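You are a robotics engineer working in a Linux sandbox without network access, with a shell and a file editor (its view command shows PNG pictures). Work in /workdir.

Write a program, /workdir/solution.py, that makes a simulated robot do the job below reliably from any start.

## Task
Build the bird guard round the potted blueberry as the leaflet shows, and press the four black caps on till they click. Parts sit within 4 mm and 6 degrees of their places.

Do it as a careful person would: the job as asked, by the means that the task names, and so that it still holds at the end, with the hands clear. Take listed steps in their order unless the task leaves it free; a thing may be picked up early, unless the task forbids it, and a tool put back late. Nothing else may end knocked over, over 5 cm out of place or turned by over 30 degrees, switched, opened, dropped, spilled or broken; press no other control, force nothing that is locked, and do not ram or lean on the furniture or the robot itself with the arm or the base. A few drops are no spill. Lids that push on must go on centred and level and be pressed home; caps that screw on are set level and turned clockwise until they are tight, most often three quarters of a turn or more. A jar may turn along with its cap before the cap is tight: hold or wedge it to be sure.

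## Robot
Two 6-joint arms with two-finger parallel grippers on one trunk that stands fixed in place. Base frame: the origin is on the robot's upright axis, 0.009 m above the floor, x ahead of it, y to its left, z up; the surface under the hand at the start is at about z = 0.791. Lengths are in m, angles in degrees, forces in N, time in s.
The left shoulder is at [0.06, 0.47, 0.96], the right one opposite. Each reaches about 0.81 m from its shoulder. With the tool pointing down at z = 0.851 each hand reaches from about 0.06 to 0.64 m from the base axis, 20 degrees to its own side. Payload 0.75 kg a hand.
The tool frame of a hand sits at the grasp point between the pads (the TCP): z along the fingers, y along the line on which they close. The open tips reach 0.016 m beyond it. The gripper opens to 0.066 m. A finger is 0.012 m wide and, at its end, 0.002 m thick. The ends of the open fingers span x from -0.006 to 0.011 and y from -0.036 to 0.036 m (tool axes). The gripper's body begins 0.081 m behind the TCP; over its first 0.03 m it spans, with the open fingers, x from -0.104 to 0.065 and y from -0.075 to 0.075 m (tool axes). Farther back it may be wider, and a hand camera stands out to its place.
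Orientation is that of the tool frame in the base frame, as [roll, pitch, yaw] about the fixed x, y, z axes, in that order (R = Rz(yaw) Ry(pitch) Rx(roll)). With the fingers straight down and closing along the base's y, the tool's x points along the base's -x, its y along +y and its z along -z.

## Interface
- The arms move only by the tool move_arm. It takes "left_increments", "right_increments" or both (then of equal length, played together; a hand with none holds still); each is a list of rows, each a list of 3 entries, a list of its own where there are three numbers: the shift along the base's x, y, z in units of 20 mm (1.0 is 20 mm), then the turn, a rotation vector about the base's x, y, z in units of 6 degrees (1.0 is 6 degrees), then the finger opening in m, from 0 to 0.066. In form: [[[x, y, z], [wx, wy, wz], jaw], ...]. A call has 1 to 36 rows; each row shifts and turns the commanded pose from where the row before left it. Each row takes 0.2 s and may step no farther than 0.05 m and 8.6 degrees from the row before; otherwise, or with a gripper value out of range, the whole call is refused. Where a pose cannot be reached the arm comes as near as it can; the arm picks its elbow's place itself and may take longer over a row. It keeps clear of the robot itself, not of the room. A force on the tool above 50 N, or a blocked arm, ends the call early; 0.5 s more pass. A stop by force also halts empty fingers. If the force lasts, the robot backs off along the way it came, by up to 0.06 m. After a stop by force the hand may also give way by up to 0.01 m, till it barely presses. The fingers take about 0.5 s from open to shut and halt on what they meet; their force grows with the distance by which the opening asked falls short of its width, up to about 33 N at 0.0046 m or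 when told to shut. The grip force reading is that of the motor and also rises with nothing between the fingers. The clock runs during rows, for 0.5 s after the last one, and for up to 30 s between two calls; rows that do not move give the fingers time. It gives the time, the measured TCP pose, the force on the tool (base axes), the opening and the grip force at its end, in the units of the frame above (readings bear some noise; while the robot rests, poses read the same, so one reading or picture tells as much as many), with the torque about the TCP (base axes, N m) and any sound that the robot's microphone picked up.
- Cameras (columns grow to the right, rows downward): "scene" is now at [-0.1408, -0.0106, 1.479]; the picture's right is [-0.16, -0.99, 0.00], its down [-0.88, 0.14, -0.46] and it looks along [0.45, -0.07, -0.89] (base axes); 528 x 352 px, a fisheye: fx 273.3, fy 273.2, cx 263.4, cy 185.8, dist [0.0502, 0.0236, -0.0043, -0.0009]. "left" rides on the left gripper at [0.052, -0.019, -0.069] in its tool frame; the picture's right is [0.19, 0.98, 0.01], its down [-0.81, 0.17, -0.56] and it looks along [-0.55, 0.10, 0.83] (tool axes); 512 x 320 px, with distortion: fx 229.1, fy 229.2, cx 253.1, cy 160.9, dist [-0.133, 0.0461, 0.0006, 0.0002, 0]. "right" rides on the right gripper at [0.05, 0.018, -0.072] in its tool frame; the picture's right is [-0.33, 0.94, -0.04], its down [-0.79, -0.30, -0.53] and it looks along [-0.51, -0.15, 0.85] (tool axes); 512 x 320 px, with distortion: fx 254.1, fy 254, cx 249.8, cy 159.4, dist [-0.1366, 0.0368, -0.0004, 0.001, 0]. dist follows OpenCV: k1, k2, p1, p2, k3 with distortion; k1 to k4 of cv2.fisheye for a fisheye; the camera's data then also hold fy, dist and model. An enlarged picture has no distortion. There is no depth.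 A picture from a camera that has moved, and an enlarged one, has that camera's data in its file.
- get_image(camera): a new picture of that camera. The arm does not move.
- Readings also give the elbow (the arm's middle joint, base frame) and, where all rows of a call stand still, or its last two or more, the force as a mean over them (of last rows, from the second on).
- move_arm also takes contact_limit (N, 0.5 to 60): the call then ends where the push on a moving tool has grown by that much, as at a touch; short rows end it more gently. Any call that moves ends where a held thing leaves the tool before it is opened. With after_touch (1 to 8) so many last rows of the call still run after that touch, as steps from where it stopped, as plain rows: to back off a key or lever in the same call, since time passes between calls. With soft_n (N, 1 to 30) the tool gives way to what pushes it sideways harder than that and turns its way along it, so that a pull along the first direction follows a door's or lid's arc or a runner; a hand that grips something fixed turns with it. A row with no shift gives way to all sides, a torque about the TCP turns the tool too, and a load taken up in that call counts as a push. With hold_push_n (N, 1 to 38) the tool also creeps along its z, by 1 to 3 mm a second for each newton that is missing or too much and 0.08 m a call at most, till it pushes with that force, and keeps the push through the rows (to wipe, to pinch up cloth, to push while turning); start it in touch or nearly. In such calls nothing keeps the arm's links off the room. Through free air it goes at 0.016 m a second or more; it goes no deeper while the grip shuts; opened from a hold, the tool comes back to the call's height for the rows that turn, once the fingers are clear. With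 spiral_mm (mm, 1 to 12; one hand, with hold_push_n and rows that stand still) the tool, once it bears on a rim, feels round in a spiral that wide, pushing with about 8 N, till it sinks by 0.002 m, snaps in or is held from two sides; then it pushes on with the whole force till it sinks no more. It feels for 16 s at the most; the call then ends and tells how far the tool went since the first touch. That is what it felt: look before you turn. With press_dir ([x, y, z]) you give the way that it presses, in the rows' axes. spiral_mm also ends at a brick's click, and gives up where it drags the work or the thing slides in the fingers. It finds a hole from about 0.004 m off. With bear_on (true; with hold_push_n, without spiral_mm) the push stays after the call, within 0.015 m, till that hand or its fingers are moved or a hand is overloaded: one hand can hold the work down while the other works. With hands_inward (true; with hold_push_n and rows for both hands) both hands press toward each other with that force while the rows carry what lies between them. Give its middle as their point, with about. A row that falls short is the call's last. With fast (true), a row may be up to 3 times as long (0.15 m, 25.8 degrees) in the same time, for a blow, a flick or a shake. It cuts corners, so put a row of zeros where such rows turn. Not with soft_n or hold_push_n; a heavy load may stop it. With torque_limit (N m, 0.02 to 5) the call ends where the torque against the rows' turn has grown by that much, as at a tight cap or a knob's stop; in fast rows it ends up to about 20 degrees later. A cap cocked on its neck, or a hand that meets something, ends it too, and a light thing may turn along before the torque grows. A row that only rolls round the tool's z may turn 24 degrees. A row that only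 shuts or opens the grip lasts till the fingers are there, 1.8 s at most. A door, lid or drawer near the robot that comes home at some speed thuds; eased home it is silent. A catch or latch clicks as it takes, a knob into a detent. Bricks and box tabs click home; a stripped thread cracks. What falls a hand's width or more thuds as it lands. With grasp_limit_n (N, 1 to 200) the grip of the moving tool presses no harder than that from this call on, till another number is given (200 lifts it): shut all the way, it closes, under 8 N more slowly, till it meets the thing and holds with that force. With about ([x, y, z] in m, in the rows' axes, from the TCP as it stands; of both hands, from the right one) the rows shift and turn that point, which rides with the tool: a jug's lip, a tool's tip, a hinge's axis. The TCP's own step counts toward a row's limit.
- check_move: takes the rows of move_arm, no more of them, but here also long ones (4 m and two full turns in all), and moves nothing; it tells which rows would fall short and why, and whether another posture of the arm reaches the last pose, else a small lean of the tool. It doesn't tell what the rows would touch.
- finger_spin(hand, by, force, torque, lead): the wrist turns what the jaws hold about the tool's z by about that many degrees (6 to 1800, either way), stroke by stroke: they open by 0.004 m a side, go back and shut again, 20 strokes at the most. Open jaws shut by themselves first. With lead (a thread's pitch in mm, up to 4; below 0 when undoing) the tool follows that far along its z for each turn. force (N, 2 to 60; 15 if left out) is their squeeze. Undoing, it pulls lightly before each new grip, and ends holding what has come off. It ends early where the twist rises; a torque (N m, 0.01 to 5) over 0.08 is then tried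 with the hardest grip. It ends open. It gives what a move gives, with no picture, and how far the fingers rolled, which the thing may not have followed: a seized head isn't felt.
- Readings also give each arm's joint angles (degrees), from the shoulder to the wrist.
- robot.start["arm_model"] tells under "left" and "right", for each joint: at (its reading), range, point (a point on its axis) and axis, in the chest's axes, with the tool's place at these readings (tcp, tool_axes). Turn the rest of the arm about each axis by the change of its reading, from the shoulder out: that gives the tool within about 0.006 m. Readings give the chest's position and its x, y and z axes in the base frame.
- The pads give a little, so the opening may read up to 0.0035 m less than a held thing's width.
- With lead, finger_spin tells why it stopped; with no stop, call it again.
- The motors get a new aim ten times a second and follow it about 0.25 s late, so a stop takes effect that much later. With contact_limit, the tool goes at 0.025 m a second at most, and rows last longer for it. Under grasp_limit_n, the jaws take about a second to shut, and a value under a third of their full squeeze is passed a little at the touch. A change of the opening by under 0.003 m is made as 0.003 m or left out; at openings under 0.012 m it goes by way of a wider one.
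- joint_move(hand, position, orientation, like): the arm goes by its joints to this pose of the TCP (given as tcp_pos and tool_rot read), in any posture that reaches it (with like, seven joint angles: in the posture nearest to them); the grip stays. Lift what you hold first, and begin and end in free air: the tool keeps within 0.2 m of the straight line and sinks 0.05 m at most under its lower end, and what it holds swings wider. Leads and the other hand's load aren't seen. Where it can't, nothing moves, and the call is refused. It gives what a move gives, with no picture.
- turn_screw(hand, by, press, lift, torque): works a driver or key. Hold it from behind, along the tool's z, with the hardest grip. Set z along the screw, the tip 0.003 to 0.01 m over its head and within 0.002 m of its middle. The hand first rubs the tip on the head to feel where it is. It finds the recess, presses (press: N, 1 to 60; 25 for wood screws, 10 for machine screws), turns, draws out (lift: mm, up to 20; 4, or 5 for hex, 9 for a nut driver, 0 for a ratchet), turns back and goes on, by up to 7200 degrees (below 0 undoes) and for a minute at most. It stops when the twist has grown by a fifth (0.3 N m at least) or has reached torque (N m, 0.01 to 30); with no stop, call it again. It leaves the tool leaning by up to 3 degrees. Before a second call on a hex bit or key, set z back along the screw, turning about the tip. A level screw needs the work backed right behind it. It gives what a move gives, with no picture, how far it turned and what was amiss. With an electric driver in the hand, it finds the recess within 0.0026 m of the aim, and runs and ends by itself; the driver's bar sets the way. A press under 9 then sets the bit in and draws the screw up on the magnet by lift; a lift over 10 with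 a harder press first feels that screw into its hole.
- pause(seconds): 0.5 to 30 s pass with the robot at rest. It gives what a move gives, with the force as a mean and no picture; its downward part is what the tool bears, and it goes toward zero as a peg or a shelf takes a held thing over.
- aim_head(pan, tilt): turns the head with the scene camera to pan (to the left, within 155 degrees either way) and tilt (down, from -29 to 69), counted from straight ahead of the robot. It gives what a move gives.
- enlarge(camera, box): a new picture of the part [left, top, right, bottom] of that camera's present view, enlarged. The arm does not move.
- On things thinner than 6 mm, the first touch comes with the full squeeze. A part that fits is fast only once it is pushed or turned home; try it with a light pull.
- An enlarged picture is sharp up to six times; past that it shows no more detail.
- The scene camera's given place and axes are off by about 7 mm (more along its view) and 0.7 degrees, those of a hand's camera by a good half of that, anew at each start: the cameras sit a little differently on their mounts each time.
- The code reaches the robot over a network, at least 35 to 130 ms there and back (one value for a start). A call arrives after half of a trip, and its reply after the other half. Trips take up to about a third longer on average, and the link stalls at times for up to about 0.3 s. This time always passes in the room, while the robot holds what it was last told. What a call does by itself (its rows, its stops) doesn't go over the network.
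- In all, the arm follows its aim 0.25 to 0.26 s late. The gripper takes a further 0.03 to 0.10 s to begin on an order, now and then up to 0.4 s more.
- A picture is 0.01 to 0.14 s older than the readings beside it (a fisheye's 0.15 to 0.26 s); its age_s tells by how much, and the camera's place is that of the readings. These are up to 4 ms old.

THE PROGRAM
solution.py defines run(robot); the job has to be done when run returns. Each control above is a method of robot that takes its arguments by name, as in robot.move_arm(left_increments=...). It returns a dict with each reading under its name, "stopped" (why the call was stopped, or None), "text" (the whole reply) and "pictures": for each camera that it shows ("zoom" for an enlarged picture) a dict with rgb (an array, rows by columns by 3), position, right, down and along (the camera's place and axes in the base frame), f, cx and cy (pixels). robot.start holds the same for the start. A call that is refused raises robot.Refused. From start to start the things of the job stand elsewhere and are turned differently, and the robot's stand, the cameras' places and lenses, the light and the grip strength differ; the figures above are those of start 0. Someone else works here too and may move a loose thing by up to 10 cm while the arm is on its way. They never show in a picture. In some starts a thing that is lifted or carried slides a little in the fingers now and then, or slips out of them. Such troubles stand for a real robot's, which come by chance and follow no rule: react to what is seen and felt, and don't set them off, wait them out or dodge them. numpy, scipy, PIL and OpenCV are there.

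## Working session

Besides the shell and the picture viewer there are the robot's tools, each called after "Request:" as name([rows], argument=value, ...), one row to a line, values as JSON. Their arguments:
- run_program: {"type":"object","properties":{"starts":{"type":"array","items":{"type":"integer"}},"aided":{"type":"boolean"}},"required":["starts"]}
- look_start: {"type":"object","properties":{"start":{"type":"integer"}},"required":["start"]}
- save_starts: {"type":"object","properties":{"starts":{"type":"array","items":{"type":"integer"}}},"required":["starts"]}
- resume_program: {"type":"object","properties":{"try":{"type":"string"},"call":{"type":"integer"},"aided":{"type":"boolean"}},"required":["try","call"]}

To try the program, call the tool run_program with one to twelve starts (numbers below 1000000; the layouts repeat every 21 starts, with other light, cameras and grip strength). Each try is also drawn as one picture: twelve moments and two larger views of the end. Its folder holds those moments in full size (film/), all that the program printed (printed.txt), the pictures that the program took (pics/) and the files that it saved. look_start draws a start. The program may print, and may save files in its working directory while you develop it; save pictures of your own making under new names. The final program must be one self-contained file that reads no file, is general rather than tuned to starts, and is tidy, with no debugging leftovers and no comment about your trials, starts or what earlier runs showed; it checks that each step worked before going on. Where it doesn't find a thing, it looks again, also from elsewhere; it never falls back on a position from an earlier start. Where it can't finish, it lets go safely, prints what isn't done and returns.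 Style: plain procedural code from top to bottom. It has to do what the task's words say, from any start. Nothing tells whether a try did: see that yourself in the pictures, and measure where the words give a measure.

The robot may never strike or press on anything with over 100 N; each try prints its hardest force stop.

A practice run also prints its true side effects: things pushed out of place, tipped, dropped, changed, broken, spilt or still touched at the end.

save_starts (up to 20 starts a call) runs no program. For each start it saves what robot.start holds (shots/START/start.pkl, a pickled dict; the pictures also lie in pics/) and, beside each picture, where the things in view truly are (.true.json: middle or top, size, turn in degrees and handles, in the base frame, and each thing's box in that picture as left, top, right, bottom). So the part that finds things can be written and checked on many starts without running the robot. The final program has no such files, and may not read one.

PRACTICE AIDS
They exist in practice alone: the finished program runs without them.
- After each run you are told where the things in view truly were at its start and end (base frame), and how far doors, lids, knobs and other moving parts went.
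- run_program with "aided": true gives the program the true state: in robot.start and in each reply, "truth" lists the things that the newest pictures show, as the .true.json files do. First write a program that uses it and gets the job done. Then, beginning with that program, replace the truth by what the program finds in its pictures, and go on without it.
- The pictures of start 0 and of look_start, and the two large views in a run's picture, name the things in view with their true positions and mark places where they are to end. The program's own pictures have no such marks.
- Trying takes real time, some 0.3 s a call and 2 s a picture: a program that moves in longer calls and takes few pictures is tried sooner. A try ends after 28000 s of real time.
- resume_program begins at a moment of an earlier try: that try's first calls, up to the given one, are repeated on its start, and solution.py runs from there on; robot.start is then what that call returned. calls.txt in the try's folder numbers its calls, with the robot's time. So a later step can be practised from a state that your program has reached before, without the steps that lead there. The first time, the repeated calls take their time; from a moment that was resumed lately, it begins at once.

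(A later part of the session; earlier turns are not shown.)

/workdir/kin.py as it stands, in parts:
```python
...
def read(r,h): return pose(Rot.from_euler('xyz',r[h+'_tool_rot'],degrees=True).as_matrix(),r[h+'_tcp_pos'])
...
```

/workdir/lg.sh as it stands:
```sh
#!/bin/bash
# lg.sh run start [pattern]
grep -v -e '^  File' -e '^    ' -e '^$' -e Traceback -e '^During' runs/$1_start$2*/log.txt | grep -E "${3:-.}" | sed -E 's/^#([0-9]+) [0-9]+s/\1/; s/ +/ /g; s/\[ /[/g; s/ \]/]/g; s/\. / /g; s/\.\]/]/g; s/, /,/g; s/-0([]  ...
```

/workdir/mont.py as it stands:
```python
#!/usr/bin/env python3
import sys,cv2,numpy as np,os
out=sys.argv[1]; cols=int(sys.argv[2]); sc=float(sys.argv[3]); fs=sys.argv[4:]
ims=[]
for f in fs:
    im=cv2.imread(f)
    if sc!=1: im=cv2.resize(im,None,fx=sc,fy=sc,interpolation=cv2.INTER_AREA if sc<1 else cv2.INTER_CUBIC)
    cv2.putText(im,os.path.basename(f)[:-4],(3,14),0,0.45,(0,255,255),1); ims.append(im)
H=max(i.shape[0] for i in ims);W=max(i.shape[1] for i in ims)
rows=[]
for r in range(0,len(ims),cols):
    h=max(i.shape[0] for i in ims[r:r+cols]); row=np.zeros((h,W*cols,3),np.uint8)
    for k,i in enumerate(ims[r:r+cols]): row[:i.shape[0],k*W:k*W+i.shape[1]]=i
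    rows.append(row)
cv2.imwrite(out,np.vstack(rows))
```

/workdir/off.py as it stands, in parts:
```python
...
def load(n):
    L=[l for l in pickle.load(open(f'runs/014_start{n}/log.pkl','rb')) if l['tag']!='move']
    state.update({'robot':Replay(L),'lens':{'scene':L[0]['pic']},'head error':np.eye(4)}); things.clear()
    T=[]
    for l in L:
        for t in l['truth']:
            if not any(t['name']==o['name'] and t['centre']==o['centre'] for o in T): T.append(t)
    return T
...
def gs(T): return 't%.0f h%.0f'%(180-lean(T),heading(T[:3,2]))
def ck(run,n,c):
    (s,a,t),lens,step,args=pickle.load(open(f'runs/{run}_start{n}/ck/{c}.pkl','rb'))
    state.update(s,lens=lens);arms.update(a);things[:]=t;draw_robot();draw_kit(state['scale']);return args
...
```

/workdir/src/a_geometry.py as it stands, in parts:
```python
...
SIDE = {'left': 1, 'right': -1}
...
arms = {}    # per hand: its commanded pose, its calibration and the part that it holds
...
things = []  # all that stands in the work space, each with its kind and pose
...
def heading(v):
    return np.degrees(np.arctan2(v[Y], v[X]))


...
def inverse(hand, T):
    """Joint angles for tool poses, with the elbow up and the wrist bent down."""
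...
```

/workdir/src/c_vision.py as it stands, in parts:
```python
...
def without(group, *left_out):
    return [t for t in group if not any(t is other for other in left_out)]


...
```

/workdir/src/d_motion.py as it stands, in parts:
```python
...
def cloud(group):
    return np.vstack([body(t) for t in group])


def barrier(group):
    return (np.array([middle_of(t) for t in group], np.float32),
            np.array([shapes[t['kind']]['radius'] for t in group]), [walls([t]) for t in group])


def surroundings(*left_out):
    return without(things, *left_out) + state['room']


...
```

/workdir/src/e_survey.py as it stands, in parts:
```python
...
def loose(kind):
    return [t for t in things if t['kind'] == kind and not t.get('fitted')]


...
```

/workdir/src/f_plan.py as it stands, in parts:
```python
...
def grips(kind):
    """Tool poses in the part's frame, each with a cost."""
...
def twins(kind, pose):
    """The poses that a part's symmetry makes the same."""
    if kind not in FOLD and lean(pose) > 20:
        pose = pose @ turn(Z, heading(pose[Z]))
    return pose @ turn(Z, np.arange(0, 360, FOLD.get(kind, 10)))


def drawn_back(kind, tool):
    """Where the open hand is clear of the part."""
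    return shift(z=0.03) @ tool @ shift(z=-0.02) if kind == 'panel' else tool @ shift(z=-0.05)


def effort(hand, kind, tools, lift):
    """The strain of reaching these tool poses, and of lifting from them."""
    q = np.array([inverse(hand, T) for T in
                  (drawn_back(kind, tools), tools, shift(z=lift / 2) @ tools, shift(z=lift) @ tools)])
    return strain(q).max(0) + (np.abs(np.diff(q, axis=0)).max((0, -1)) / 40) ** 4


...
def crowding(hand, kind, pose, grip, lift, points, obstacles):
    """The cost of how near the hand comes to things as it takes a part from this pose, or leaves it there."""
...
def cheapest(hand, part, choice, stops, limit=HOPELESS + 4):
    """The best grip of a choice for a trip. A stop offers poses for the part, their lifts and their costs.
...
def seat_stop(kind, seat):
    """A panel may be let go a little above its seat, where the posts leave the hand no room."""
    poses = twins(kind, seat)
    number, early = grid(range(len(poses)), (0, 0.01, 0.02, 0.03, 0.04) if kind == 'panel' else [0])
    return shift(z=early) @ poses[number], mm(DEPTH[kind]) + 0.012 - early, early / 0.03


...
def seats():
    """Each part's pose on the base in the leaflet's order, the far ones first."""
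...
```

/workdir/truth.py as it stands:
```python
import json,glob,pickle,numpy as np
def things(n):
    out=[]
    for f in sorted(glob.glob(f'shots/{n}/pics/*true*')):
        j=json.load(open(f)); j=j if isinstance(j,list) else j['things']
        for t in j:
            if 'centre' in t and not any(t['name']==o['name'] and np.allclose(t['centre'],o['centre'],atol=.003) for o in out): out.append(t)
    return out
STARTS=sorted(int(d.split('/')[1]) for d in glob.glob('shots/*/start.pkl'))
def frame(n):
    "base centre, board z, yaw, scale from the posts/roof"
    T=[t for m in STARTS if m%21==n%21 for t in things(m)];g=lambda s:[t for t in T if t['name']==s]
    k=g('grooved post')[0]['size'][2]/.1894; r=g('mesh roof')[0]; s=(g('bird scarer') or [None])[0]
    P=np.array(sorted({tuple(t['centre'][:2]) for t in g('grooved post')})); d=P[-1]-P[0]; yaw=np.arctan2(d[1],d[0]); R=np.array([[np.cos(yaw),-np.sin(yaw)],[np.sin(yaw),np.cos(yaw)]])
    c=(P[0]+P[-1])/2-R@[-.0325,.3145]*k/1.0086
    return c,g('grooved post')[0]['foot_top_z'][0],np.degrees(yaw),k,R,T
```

```bash
cd /workdir && W=200 ./lg.sh 017 3 | tail -22; echo; W=200 ./lg.sh 017 5 | tail -22
```

```text
79 CKPT step 0 saucer wall 149 cpu 15
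79 plan right seat 0.3 grip [0.9 35.7 24] t19 [[44,22,109,-15,32,-16],[40,47,62,12,55,-90]]
82 match saucer sr 0.87 [-0.3 -0.3 -0.4 0 0 0] err [0.5 -2.3 1.3] lean 0.1/0
86 took right saucer True width 2.2 29.2 [0.6 -0.4 -0.5 0 -0.5 -0.2]
89 match saucer sr 0.84 [1.2 1.4 -1.6 -0.2 -0.7 0] err [2.5 -2.5 -1.2] lean 0.8/1
89 plan right seat 0.4 grip [-0.3 35.6 25.6] t19 [[41,47,63,9,53,-76]]
89 CKPT seat_part wall 161 cpu 16
94 match saucer slr 0.79 [-0.4 -1.2 1.2 0.2 0.1 0] 
94 to seat [0.2 3 -21.4 0.5 0.3 0] base [0.2 0.3 0 0.1] err [1.8 -3.5 -0.7] lean 0.6/0
99 match saucer slr 0.76 [-0.4 -0.4 0.3 -0.1 0.5 0] 
99 to seat [0.1 0 -0.7 0 -0.4 0] base [-0.1 0 0 0] err [1.9 -3.6 -0.5] lean 0.4/0
105 match saucer slr 0.79 [-5.6 -2.1 -0.5 -0.1 0 0] 
105 to seat [5.1 0.7 1 0.1 -0.2 0] base [-0.3 -1.3 0 0] err [1.5 -3.7 -0.1] lean 0.2/0
105 SETBACK the saucer does not sit in its place ['seat_part']
113 survey pl83 ro69 po86 po83 po82 po81 pa87 pa90 pa91 pa88 sc56 ca77 ca71 ca57
113 SETBACK no loose saucer is in sight []
119 survey pl83 ro69 po86 po83 po82 po80 pa88 pa89 pa91 pa88 sc55 ca76 ca71 ca56
119 SETBACK no loose saucer is in sight []
125 survey pl83 ro69 po86 po82 po82 po80 pa87 pa89 pa91 pa88 sc56 ca76 ca71 ca57
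125 SETBACK no loose saucer is in sight []
<run_path>.Setback: no loose saucer is in sight
RuntimeError: too many

76 CKPT step 0 saucer wall 152 cpu 19
76 plan right seat 0.3 grip [0.9 -36 24.1] t19 [[28,24,101,23,54,-44],[48,43,66,-17,59,110]]
79 match saucer sr 0.74 [0.5 -0.5 -0.6 0 -0.1 0] err [6.4 -0.1 0.2] lean 0.2/0
82 took right saucer True width 1.7 33.0 [0.3 0.3 0.3 0 0 0.1]
85 match saucer sr 0.74 [-0.2 0.4 -0.5 0.5 0.6 0] err [5.7 0.3 -1.1] lean 0.7/2
85 plan right seat 0.4 grip [0.9 -35.7 25.4] t18 [[48,43,65,-17,61,109]]
85 CKPT seat_part wall 167 cpu 20
90 match saucer slr 0.78 [-0.9 0.2 0.3 0.3 -0.2 0] 
90 to seat [1.1 0.4 -20.7 -0.5 0.2 0] base [-0.2 0 0 -0.2] err [5 0 -1.2] lean 0.5/1
96 match saucer slr 0.69 [0.5 -0.1 -0.2 0 -0.1 0] 
96 to seat [-0.8 -1.1 -1.3 -0.3 0.3 0] base [-0.1 -0.3 0 0] err [4.8 0.3 -0.6] lean 0.4/1
102 match saucer slr 0.53 [4.1 0.9 0.2 0 0 0] 
102 to seat [-4.4 -0.5 -0.3 -0.3 0.4 0] base [0 0.4 0 0] err [5.3 -2.9 -2.6] lean 0.5/5
102 SETBACK the saucer does not sit in its place ['seat_part']
110 survey pl78 ro66 po62 po60 po56 po54 pa70 pa86 pa70 pa80 ca74 ca70 ca64 ca70
110 SETBACK no loose saucer is in sight []
116 survey pl76 ro65 po61 po60 po56 po54 pa71 pa85 pa70 pa80 ca74 ca71 ca62 ca70
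116 SETBACK no loose saucer is in sight []
122 survey pl76 ro66 po61 po59 po56 po54 pa70 pa85 pa70 pa79 ca74 ca72 ca62 ca70
122 SETBACK no loose saucer is in sight []
<run_path>.Setback: no loose saucer is in sight
RuntimeError: too many
```

```bash
cd /workdir && W=260 ./lg.sh 017 0 | awk '$1>=395 && $1<=464' | cut -c1-200
```

```text
397 match panel slr 0.78 [-0.9 0.1 0 0 0.1 0.1] 
397 to seat [0.4 0.2 -0.5 0.1 0 -0.2] base [-0.7 0 0 -0.2] err [0.4 1.9 1.6] lean 0.1/0
397 CKPT step 10 roof wall 925 cpu 54
397 plan right seat 0.3 grip [-0.5 -0.5 27.1] t38 [[15,33,96,50,27,-75],[40,33,60,19,53,-31]]
401 match roof slr 0.15 [0 0 0 0 0 0] err [74.8 -16.5 0.4] lean 0.1/0
401 SETBACK the roof is not seen where it should be ['take','match']
409 survey ro71 ca76 ca73 ca65 ca63
409 plan right seat 0.2 grip [-0.6 -0.4 27.1] t38 [[14,45,72,36,80,-122],[43,31,63,5,48,-8]]
412 match roof sr 0.70 [0.1 0 -0.1 0 0 0] err [1.9 -0.1 0.3] lean 0.1/0
415 took right roof True width 19.8 33.0 [0.3 -0.1 -1 0.1 -0.2 0.1]
418 match roof sr 0.74 [-0.3 0.4 -0.4 0.1 0.1 0.2] err [1.8 0 0.7] lean 0.3/0
418 plan right seat 0.2 grip [-0.7 -0.7 26.4] t38 [[43,31,63,5,48,-8]]
418 CKPT seat_part wall 969 cpu 59
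424 match roof slr 0.71 [1.3 0.5 0.7 -0.2 0.2 0] 
424 to seat [-0.8 1.2 -30.2 0.4 -0.2 -0.2] base [0.6 0.3 0 0] err [2.3 0.7 1] lean 0.5/0
431 match roof slr 0.70 [0.8 -0.2 0.7 0.2 -0.3 0.1] 
431 to seat [-0.3 -1 -12.6 -0.3 0 0] base [-0.1 -0.1 0 0] err [2.6 0.6 2.3] lean 0.3/0
437 match roof slr 0.69 [-0.7 0.7 0.1 0 0.1 -0.1] 
437 to seat [0.8 -0.7 -0.3 0 -0.1 0.2] base [-0.2 0 0 0] err [1.2 0.3 1.1] lean 0.1/0
437 CKPT step 11 cap wall 1010 cpu 62
437 plan left seat 0.4 grip [-9.6 0 26.1] t85 [[50,24,107,-1,49,44],[22,45,66,93,68,-110]]
440 match cap sl 0.19 [0.3 -0.1 -0.6 -0.4 -1.6 2.1] err [0.8 0.6 1.2] lean 82.4/84
443 took left cap True width 23.5 33.2 [0.1 -0.1 -0.6 0.3 -0.1 0.1]
446 match cap sl 0.76 [-0.2 0.6 0.2 0.1 1.2 -0.1] err [0.1 1.2 0.5] lean 83.5/84
446 plan left seat 0.3 grip [-9.8 -0.6 25.6] t86 [[22,45,67,94,68,-111]]
446 CKPT seat_part wall 1024 cpu 63
451 match cap slr 0.79 [-0.7 0.6 1.1 -0.4 0.5 0] 
451 to seat [3.8 -0.5 -29.7 0.1 -1 0] base [0.1 0.1 0 0] err [1.2 1.6 0.8] lean 1.0/1
457 match cap slr 0.69 [-0.2 -0.1 -0.3 -0.4 0 0] 
457 to seat [0.5 -0.1 -8.1 0.5 0 0] base [-0.2 -0.1 0 0] err [1 1.2 0.2] lean 0.5/0
458 CKPT bear_down wall 1054 cpu 65
459 press [0.2 0.1 -0.3 -0.4 0 0.2] [4.2,-0.3,11.5] 0
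460 press [0.5 0.2 -0.5 -0.4 0.3 0.1] [-3.4,0.7,20.0] 0
461 !! None ['heard: snap']
461 press [0.4 0.5 -1.5 -0.4 0.2 0.1] [2.2,-0.2,27.2] 0
462 press [0.6 0.6 -1.6 -0.4 0.2 0.2] [6.7,-1.8,35.4] 0
463 press [0.7 0.6 -1.7 -0.4 0.3 0.3] [-1.6,0.4,41.5] 0
464 !! stopped in row 3 (left hand): the force on the tool passed its limit at 50 N (the readings are from after the stop); the commanded pose is now the measured one []
464 press [1 0.7 -1.3 -0.6 0.4 0.4] [-0.9,0.4,1.0] 0
464 SETBACK the left arm was stopped (stopped in row 3 (left hand): the force on the tool passed its limit at 50 N (the readings are from after the stop); the commanded pose is now the measured one) [
```

```bash
cd /workdir && python3 mont.py v/a.jpg 1 1 runs/017_start3/o/0099_saucer.jpg runs/017_start3/o/0105_saucer.jpg runs/017_start5/o/0102_saucer.jpg; python3 -c "
import cv2; print(cv2.imread('v/a.jpg').shape)"
```

```text
(1584, 1336, 3)
```

View /workdir/v/a.jpg

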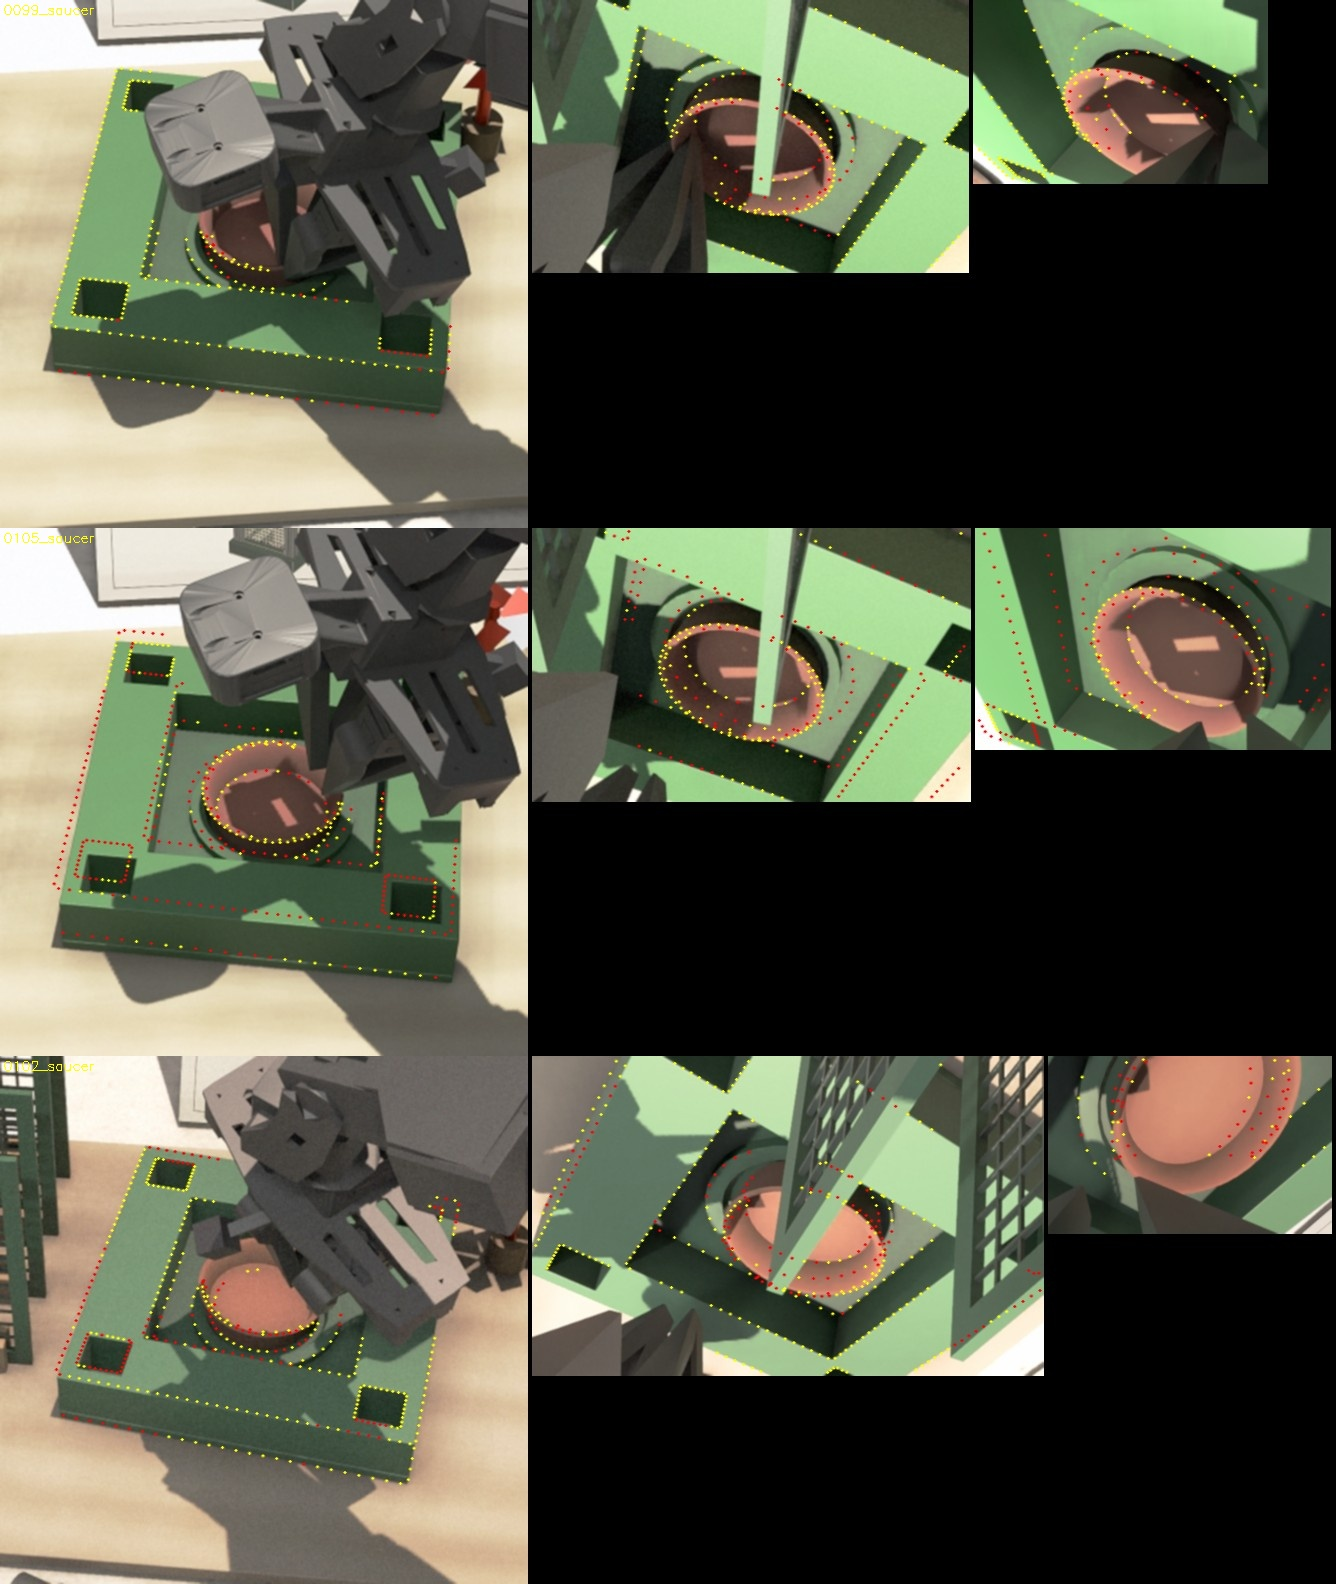

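```bash
cd /workdir && python3 - <<'EOF'
import pickle
c=pickle.load(open('runs/017_start0/calls.pkl','rb'))
for n,cmd,r in c:
    if n in (461,464): print(n,r['text'][-600:],'\n', [k for k in r if not k.startswith(('left','right'))])
EOF
cat runs/017_start0/printed.txt | tail -5
```

```text
461 : [22.6, 44.8, 0.0, 66.7, 94.3, 68.2, -109.9]
left_elbow: [0.2939, 0.3731, 1.1309]
right_tcp_pos: [0.5339, -0.0926, 1.0796]
right_tool_rot: [179.2, 58.5, -103.6]
right_wrist_force: [-14.0, -5.7, -3.7]
right_moment: [-0.03, -0.22, -0.24]
right_gripper_width: 0.0658
right_gripper_force: 0.0
right_joint angles: [25.8, 26.2, 0.0, 67.4, 53.9, 55.8, -70.5]
right_elbow: [0.227, -0.389, 1.2029]
left joints allow a turn about the tool's z of: [60.0, -280.0]
chest position: [-0.0005, 0.0, 0.96]
chest axes: [[1.0, 0.0, 0.0004], [0.0, 1.0, 0.0], [-0.0004, 0.0, 1.0]]
head pan, tilt: [0.1, 45.0]
heard: snap 
 ['stopped', 'text', 't', 'chest position', 'chest axes', 'head pan, tilt', 'heard']
464 orce: [-2.2, -0.3, -0.9]
right_moment: [-0.04, -0.18, -0.21]
right_gripper_width: 0.0658
right_gripper_force: 0.1
right_joint angles: [25.8, 26.2, 0.0, 67.4, 53.9, 55.9, -70.5]
right_elbow: [0.227, -0.389, 1.2029]
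left joints allow a turn about the tool's z of: [60.0, -280.0]
chest position: [-0.0, -0.0, 0.96]
chest axes: [[1.0, 0.0, 0.0], [0.0, 1.0, 0.0], [0.0, 0.0, 1.0]]
head pan, tilt: [0.1, 45.0]
stops so far: 1, the hardest at 50 N
stopped in row 3 (left hand): the force on the tool passed its limit at 50 N (the readings are from after the stop); the commanded pose is now the measured one 
 ['stopped', 'text', 't', 'chest position', 'chest axes', 'head pan, tilt', 'stops so far', 'stopped in row 3 (left hand)']
Setback: the roof is not seen where it should be.
Setback: the left arm was stopped (stopped in row 3 (left hand): the force on the tool passed its limit at 50 N (the readings are from after the stop); the commanded pose is now the measured one).
Setback: the left arm was stopped (stopped in row 1 (left hand): the force on the tool passed its limit at 50 N (the readings are from after the stop); the commanded pose is now the measured one).
FAILED RuntimeError('too many')
```

```bash
cd /workdir && cat > cl.py <<'EOF'
import pickle,sys,glob,numpy as np
np.set_printoptions(precision=1,suppress=True,linewidth=200)
run,n,h,a,b=sys.argv[1:6]
c=pickle.load(open(glob.glob(f'runs/{run}_start{n}*/calls.pkl')[0],'rb'))
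last=None
for k,cmd,r in c:
    if int(a)<=k<=int(b):
        p=np.array(r[h+'_tcp_pos'])*1000; q=np.delete(r[h+'_joint angles'],2)
        print(k,'t%.1f'%r['t'],p if last is None else p-last,'w%.1f'%(r[h+'_gripper_width']*1000),'cmd-q',cmd[h]-q,'F',np.round(r[h+'_wrist_force']),r.get('heard',''))
        last=p
EOF
python3 cl.py 017 3 right 88 105; python3 cl.py 017 5 right 85 102; python3 cl.py 017 0 right 78 104;
```

```text
90 t162.9 [495.4 -53.4 855.6] w2.2 cmd-q [-0.  -0.5 -1.   0.2 -0.1  0. ] F [-12. -10.   0.] 
91 t169.0 [0.4 0.2 0.3] w2.2 cmd-q [-0.1 -0.6 -0.7  0.3 -0.2 -0. ] F [-12. -10.   1.] 
95 t170.4 [ 1.   2.3 -8.6] w2.2 cmd-q [-0.1 -0.6 -0.6  0.6 -0.3  0.1] F [-9. -8.  2.] 
96 t172.2 [ -0.6   0.7 -12.4] w2.2 cmd-q [-0.1 -0.7  0.   0.3 -0.2 -0.1] F [1. 1. 5.] 
100 t173.3 [-0.4 -0.6 -1.5] w2.2 cmd-q [-0.1 -0.7 -0.3  0.3 -0.  -0.1] F [6. 5. 6.] 
101 t174.9 [ 0.6 -0.1  0.7] w13.1 cmd-q [-0.1 -0.7 -0.2  0.3 -0.  -0. ] F [-4. -3. -1.] 
102 t176.9 [ -7.3 -15.2  49.8] w13.1 cmd-q [-0.2 -2.1 -0.4  0.1  0.3 -0.1] F [14. 12. -3.] 
86 t159.1 [473.6 -84.9 868.6] w1.7 cmd-q [ 0.1 -0.4 -0.2 -0.5 -0.   0.3] F [3. 1. 5.] 
87 t164.8 [ 0.2 -0.2 -0.8] w1.7 cmd-q [ 0.1 -0.5 -0.2 -0.4 -0.1  0.1] F [ 0. -0.  3.] 
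91 t166.2 [-0.5 -0.2 -8.8] w1.7 cmd-q [ 0.1 -0.4 -1.1 -0.6  0.3  0.5] F [-10. -11.   0.] 
92 t166.9 [ 2.1  0.8 -0.5] w1.7 cmd-q [ 0.1 -0.6 -0.6 -0.4 -0.2 -0.1] F [-11. -12.   0.] 
93 t168.7 [ 0.3  0.5 -9.9] w1.7 cmd-q [ 0.1 -0.5 -0.3 -0.3  0.4  0.1] F [1. 0. 4.] 
97 t169.9 [ 0.  -0.1 -0.4] w1.7 cmd-q [ 0.1 -0.5 -0.2 -0.3  0.4  0.1] F [1. 1. 4.] 
98 t170.9 [0. 0. 0.] w13.7 cmd-q [ 0.1 -0.5 -0.2 -0.3  0.4  0.1] F [0. 0. 3.] 
99 t173.0 [-15.9   2.4  48.8] w13.7 cmd-q [ 0.1 -2.2 -0.9 -0.1  0.6 -0.3] F [ 6.  7. -4.] 
79 t160.6 [ 362.4 -169.1  876.1] w13.6 cmd-q [ 0.3 -1.7  0.  -0.7  0.   0.4] F [ 8.  9. -2.] 
82 t162.2 [  3.6   0.  -17.7] w13.6 cmd-q [-0.2 -0.5 -0.   0.1 -0.2 -0.2] F [1. 1. 4.] 
83 t163.7 [  8.4   1.7 -32.2] w13.6 cmd-q [-0.2 -0.4 -0.6  0.1 -0.3  0.1] F [-4. -5.  3.] 
84 t164.7 [ 0.4 -0.1 -0.2] w2.3 cmd-q [-0.  -0.5 -0.5 -0.3 -0.2 -0. ] F [-7. -7.  3.] 
85 t166.9 [-0.2 -0.9 34. ] w2.3 cmd-q [ 0.  -2.  -0.6 -0.1 -0.1 -0.1] F [-0.  0. -9.] 
88 t172.3 [115.2 104.7  -7.2] w2.3 cmd-q [-0.2 -0.9 -0.4  0.6 -0.3 -0.5] F [-14. -11.   0.] 
89 t178.4 [0. 0. 0.] w2.3 cmd-q [-0.1 -0.8 -0.5  0.4 -0.1 -0.3] F [-10.  -8.   1.] 
93 t179.9 [ 0.9  2.  -8.4] w2.3 cmd-q [ 0.  -0.8  0.2  0.3 -0.3 -0.2] F [4. 3. 4.] 
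94 t180.7 [-0.3  0.4  1. ] w2.3 cmd-q [ 0.  -2.5 -0.1  0.2 -0.   0.4] F [17. 15. -3.] 
95 t181.6 [-1.2 -2.1  0.3] w2.3 cmd-q [-0.  -2.2 -0.7  0.2  0.4 -0.1] F [ 6.  6. -5.] 
96 t182.4 [0.1 1.1 1.4] w2.3 cmd-q [-0.  -0.3 -1.   0.3  0.3 -0. ] F [-4. -4.  3.] 
97 t183.2 [ 0.5 -0.3 -4.3] w2.3 cmd-q [-0.1 -0.9 -0.3 -0.  -0.4 -0.1] F [-14. -13.  -0.] 
98 t184.0 [ 1.6  1.1 -1.3] w2.3 cmd-q [ 0.  -3.   0.4  0.  -0.3 -0. ] F [11. 11. -5.] 
99 t185.6 [-0.6 -0.8 -8.4] w2.3 cmd-q [ 0.  -0.5 -0.4  0.3  0.3 -0.1] F [3. 2. 4.] 
103 t186.8 [ 0.   0.  -0.1] w2.3 cmd-q [ 0.  -0.5 -0.4  0.3  0.3 -0.1] F [1. 2. 5.] 
104 t188.5 [0.  0.1 0. ] w13.3 cmd-q [ 0.  -0.5 -0.4  0.3  0.3 -0.1] F [ 3.  3. -1.] 
```

```bash
cd /workdir && cat off.py; W=170 ./lg.sh 017 16 'plan|SETB|survey|step' | tail -22; nproc; free -g | head -2
```

```text
"offline harness"
import glob,pickle,time,sys,os
for f in sorted(glob.glob('/workdir/src/[a-z]_*.py')): exec(compile(open(f).read(),f,'exec'))
np.set_printoptions(precision=2,suppress=True,linewidth=170)
class Replay:
    def __init__(s,L): s.L=L;s.i=0
    def enlarge(s,camera,box):
        u=(box[0]+box[2])/2;v=(box[1]+box[3])/2
        return {'pictures':{'zoom':s.L[1+int(round((u-160)/102))+3*(v>180)]['pic']}}
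def load(n):
    L=[l for l in pickle.load(open(f'runs/014_start{n}/log.pkl','rb')) if l['tag']!='move']
    state.update({'robot':Replay(L),'lens':{'scene':L[0]['pic']},'head error':np.eye(4)}); things.clear()
    T=[]
    for l in L:
        for t in l['truth']:
            if not any(t['name']==o['name'] and t['centre']==o['centre'] for o in T): T.append(t)
    return T
def tile(ims,cols):
    W=max(i.shape[1] for i in ims);rows=[]
    for r in range(0,len(ims),cols):
        row=np.zeros((max(i.shape[0] for i in ims[r:r+cols]),W*cols,3),np.uint8)
        for k,i in enumerate(ims[r:r+cols]): row[:i.shape[0],k*W:k*W+i.shape[1]]=i
        rows.append(row)
    return np.vstack(rows)
def bgr(v): return np.clip(v['image'][...,::-1]-20,0,255).astype(np.uint8)
NS=[0,2,3,7,13,16,18,33]
def overlay(v,ths,blockers=(),sc=1,im=None,gain=1.3):
    if im is None: im=cv2.resize((255*(bgr(v)/255.)**(1/gain)).astype(np.uint8),None,fx=sc,fy=sc,interpolation=cv2.INTER_CUBIC)
    for t in ths:
        if not len(shapes[t['kind']]['edges']): continue
        p,n,i=draw_edges(v,t['pose'],outline(v,t['kind'],t['pose'],[b for b in blockers if b is not t]));p,n=p[i],n[i]
        if not len(p): continue
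        o,w=nearest_edges(v,p,n,2)
        for a,oo,ww in zip(p,o,w): cv2.circle(im,tuple(np.round(((a+.5)*sc-.5)*8).astype(int).tolist()),7,(0,255,255) if ww>0 and abs(oo)<1 else (0,0,255),-1,cv2.LINE_AA,3)
    return im
NAME={'base':'guard base','post':'grooved post','panel':'mesh panel','roof':'mesh roof','saucer':'little saucer','plant':'potted blueberry','scarer':'bird scarer','cap':'post cap'}
def fake_arms(n=4):
    s=pickle.load(open(f'shots/{n}/start.pkl','rb'))
    for hand in SIDE:
        mount=inv(read_pose(s,hand))@given_pose(s['pictures'][hand])
        arms[hand]={'shoulder':shift(*shoulder(hand)),'offsets':np.zeros(6),'flex':np.zeros(6),'given mount':mount,'mount':mount,'jaw':OPEN,'held':None,'q':REST.copy(),'width':OPEN}
    draw_robot()
exec(open('truth.py').read().replace('def things','def tthings').replace(' things(m)',' tthings(m)'))
def world(n):
    "things from the truth of layout n"
    c,z,yaw,k,R,T=frame(n);draw_kit(k/1000);state['board height']=z
    B=shift(*c,z)@turn(Z,yaw);state['board']={'kind':'board','pose':B@shift(-mm(37.5))}
    things[:]=[{'kind':'base','pose':B,'fitted':True},state['board']]
    state['room'] = [{'kind': 'stand', 'pose': np.eye(4)}, {'kind': 'bench', 'pose': state['board']['pose']}]
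    for kind in HOLDERS:
        for x,y in HOLDERS[kind]: things.append({'kind':kind,'pose':state['board']['pose']@shift(mm(x),mm(y))})
    for kind in('saucer','plant','roof','cap'):
        seen=[]
        for t in T:
            if t['name']==NAME[kind] and not any(np.linalg.norm(np.subtract(t['centre'],s)[:2])<.012 for s in seen) and len(seen)<COUNT.get(kind,1):
                seen.append(t['centre']);p=np.array(t['centre']);P=shift(p[0],p[1],floor_height(p))
                things.append({'kind':kind,'pose':P@(stances('cap')[chance.integers(24)] if kind=='cap' else turn(Z,yaw))})
def gs(T): return 't%.0f h%.0f'%(180-lean(T),heading(T[:3,2]))
def ck(run,n,c):
    (s,a,t),lens,step,args=pickle.load(open(f'runs/{run}_start{n}/ck/{c}.pkl','rb'))
    state.update(s,lens=lens);arms.update(a);things[:]=t;draw_robot();draw_kit(state['scale']);return args
def dump(path):
    (s,a,t),vs,part,T=pickle.load(open(path,'rb'))
    state.update(s);arms.update(a);things[:]=t;draw_robot();draw_kit(state['scale'])
    return [dict(v,image=cv2.imdecode(v['image'],1).astype(np.float32)+20) for v in vs],part,T
def md(d): return np.r_[d[:3] * 1000, np.degrees(d[3:])].round(1)
210 CKPT step 5 post wall 462 cpu 33
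210 plan left seat 0.3 grip [0 0 123.6] t35 [[22,32,75,-14,40,25],[37,36,66,34,63,-72]]
220 plan left seat 0.1 grip [0.2 0.5 124.5] t35 [[55,33,72,-31,55,62]]
240 CKPT step 6 panel wall 523 cpu 36
240 plan left hand over 4.3 grip [0 -2.1 138.8] t45 [[18,37,67,47,73,-91],[55,28,63,31,53,-45]]
252 plan left hand over 4.4 grip [0.1 -2.1 139.4] t45 [[49,15,84,38,51,-57]]
262 plan right seat 2.6 grip [0 59.9 136.6] t75 [[20,42,63,81,61,-99]]
279 CKPT step 7 panel wall 621 cpu 44
279 plan left hand over 2.6 grip [0 -40.4 136.2] t85 [[8,55,60,86,87,-112],[48,21,100,115,48,-129]]
289 plan left hand over 2.5 grip [-0.3 -40.6 137.5] t85 [[48,21,100,115,48,-128]]
299 plan right seat 1.2 grip [0 3.3 138.5] t55 [[54,29,77,-58,57,86]]
315 CKPT step 8 panel wall 711 cpu 49
315 plan left seat 1.4 grip [0 -21.5 137.7] t65 [[12,31,90,71,74,-115],[56,30,76,-71,47,90]]
324 plan left seat 1.8 grip [-0.4 -22.3 138.7] t65 [[56,30,77,-72,47,91]]
344 CKPT step 9 panel wall 776 cpu 51
344 SETBACK no hand can take the panel to its place ['plan']
352 survey ro75 pa97 sc58 ca84 ca78 ca84 ca84
352 SETBACK no hand can take the panel to its place ['plan']
358 survey ro75 pa97 sc58 ca84 ca78 ca83 ca83
358 SETBACK no hand can take the panel to its place ['plan']
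364 survey ro75 pa97 sc57 ca85 ca77 ca84 ca83
364 SETBACK no hand can take the panel to its place ['plan']
2
               total        used        free      shared  buff/cache   available
Mem:               3           0           3           0           0           3
```

```bash
cd /workdir && cat t12.py t13.py; ls runs/017_start16 runs/017_start16/film; python3 - <<'EOF'
import pickle
s=pickle.load(open('/workdir/shots/0/start.pkl','rb'))
for j in s['arm_model']['left']['joints'] if 'joints' in s['arm_model']['left'] else s['arm_model']['left']: print(j)
EOF
```

```text
exec(open('off.py').read())
fake_arms()
for n in map(int,sys.argv[1:]):
    world(n);t0=time.time();B=things[0]['pose'];P=best_stand();d=between(B,P)
    print('==',n,B[:3,3],'yaw %.0f'%heading(B[:3,0]),'move',d[:2]*1000,'%.0f'%np.degrees(d[5]),'%.1fs'%(time.time()-t0))
    things[0]['pose']=P;s=''
    for kind,seat in seats():
        parts=loose(kind);t0=time.time();s+=(' | ' if s.count(kind) else '\n '+kind+' ') if kind in COUNT or kind in('roof',) else ' '+kind+' '
        if not parts: continue
        parts=parts[:1]
        for hop in range(4):
            try: p=plan(parts,P@seat)
            except Setback as e: s+='FAIL';break
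            part,h=p['part'],p['hand'];parts=[part]
            s+='%s%s%.1f(%s>%s) '%(h[0].upper(),p['way'][0],p['cost'],gs(p['poses'][0]@p['grip']) if len(p['poses'])>1 else '',gs(p['poses'][-1]@p['grip'])) if '-v' in os.environ.get('V','') else '%s%s%.1f '%(h[0].upper(),p['way'][0],p['cost'])
            arms[h]['held']=None;part['pose']=p['poses'][-1]
            if p['way']=='seat':
                if kind=='panel': s+='d%d'%round((p['poses'][-1][2,3]-(P@seat)[2,3])*1000)
                if kind=='post': s+='z%d'%round(p['grip'][2,3]*1000)
                s+='t%.0f'%(180-lean(p['grip']));break
            if p['way']=='hand over': arms[OTHER[h]].update(held=part,grip=p['next grip'])
        for a in arms.values(): a['held']=None
        parts[0].update(pose=P@seat,fitted=True)
        if time.time()-t0>3: s+=' %.0fs'%(time.time()-t0)
    print(s)
exec(open('off.py').read())
fake_arms()
for n in map(int,sys.argv[1:]):
    world(n);P=best_stand();things[0]['pose']=P;T=frame(n)[5]
    for kind,seat in seats():
        if kind not in('cap','scarer'): loose(kind)[0].update(pose=P@seat,fitted=True)
    for part in loose('cap'):
        p=middle_of(part);u=min((t for t in T if t['name']=='post cap'),key=lambda t:np.linalg.norm(p-t['centre']));s=''
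        for st in stances('cap')[:24]:
            part['pose']=shift(p[0],p[1],floor_height(p))@st
            c=min(cheapest(h,part,grips('cap'),[(twins('cap',part['pose']),.035,0)])[0] for h in SIDE)
            s+='-' if c==np.inf else str(int(c))
        if '-' in s: print(n,p.round(3),(apply(inv(state['board']['pose']),p)/state['scale']).round()[:2],'yaw',u['yaw'],u['tilt'],s)
runs/017_start16:
cal.pkl
calls.pkl
calls.txt
ck
film
film.png
log.txt
o
pics
printed.txt
solution.py

runs/017_start16/film:
00_0s.png
01_25s.png
02_48s.png
03_84s.png
04_115s.png
05_149s.png
06_193s.png
07_237s.png
08_295s.png
09_374s.png
10_443s.png
11_548s.png
at
range
point
axis
slides
tcp
tool_axes
```

```bash
cd /workdir && cat > t19.py <<'EOF'
exec(open('off.py').read())
s=pickle.load(open('/workdir/shots/0/start.pkl','rb'));print(s['arm_model']['left']['range'])
ck('017',16,344)
part=loose('panel')[0];print(part['pose'][:3,3],heading(part['pose'][:3,0]),things[0]['pose'][:3,3],arms['left']['offsets'])
g,c=grips('panel')
for P in twins('panel',part['pose']):
    e=effort('left','panel',P@g,0.035)
    for i in np.argsort(-inverse('left',P@g)[:,2])[:8]: print(i,gs(P@g[i]),inverse('left',P@g[i]).round(),inverse('left',drawn_back('panel',P@g[i])).round(),e[i],crowding('left','panel',P,g[i],.035,cloud(without(things,part)),barrier(surroundings(part))))
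print([ (h,cheapest(h,part,grips('panel'),[(twins('panel',part['pose']),.035,0)])[0]) for h in SIDE])
seat=things[0]['pose']@seats()[9][1]
print([ (h,cheapest(h,part,grips('panel'),[seat_stop('panel',seat)])[0]) for h in SIDE])
EOF
python3 t19.py
```

```text
[[-175.0, 175.0], [-104.0, 70.0], [0.0, 0.0], [2.0, 178.0], [-175.0, 175.0], [-105.0, 126.0], [-175.0, 175.0]]
[0.62 0.15 0.81] -6.057313890249907 [ 0.52 -0.03  0.81] [ 0.87  0.24  0.21 -2.83 -0.45  0.4 ]
0 t15 h84 [ 30.  63.  12. -14. 111. 110.] [ 31.  59.  12. -15. 115. 109.] inf 0
1 t15 h84 [ 32.  63.  12. -14. 111. 111.] [ 32.  60.  12. -15. 115. 111.] inf 0
2 t15 h84 [ 33.  64.  12. -14. 112. 113.] [ 34.  60.  12. -14. 115. 112.] inf 0
3 t15 h84 [ 35.  64.  12. -14. 112. 114.] [ 35.  60.  12. -14. 115. 113.] inf 0
4 t15 h84 [ 36.  64.  12. -14. 112. 115.] [ 36.  60.  12. -14. 116. 115.] inf 0.1558191
5 t15 h84 [ 37.  64.  12. -13. 112. 117.] [ 38.  61.  12. -14. 116. 116.] inf 0.19088158
6 t25 h84 [ 33.  65.  12. -24. 114. 109.] [ 34.  61.  12. -25. 118. 108.] inf 0
7 t25 h84 [ 34.  65.  12. -24. 115. 110.] [ 35.  61.  12. -24. 118. 109.] inf 0
47 t85 h-96 [   6.   68.   34.   85.   89. -101.] [  4.  65.  32.  85.  92. -97.] inf 0
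46 t85 h-96 [   8.   68.   34.   85.   88. -101.] [  6.  65.  33.  85.  90. -97.] inf 0
45 t85 h-96 [   9.   68.   33.   86.   86. -100.] [  7.  65.  33.  85.  88. -97.] inf 0
41 t75 h-96 [  6.  65.  33.  75.  88. -97.] [  4.  63.  29.  75.  91. -92.] inf 0
40 t75 h-96 [  8.  65.  32.  75.  86. -96.] [  6.  63.  29.  75.  89. -92.] inf 0
44 t85 h-96 [ 11.  69.  32.  86.  84. -99.] [  9.  65.  32.  86.  86. -97.] inf 0.32854646
39 t75 h-96 [ 10.  66.  31.  76.  85. -95.] [  8.  64.  28.  75.  88. -91.] inf 0
43 t85 h-96 [ 13.  70.  30.  86.  83. -98.] [ 11.  66.  31.  86.  85. -96.] inf inf
[('left', inf), ('right', inf)]
[('left', np.float64(1.5927833750304419)), ('right', np.float64(0.7361984271790618))]
```

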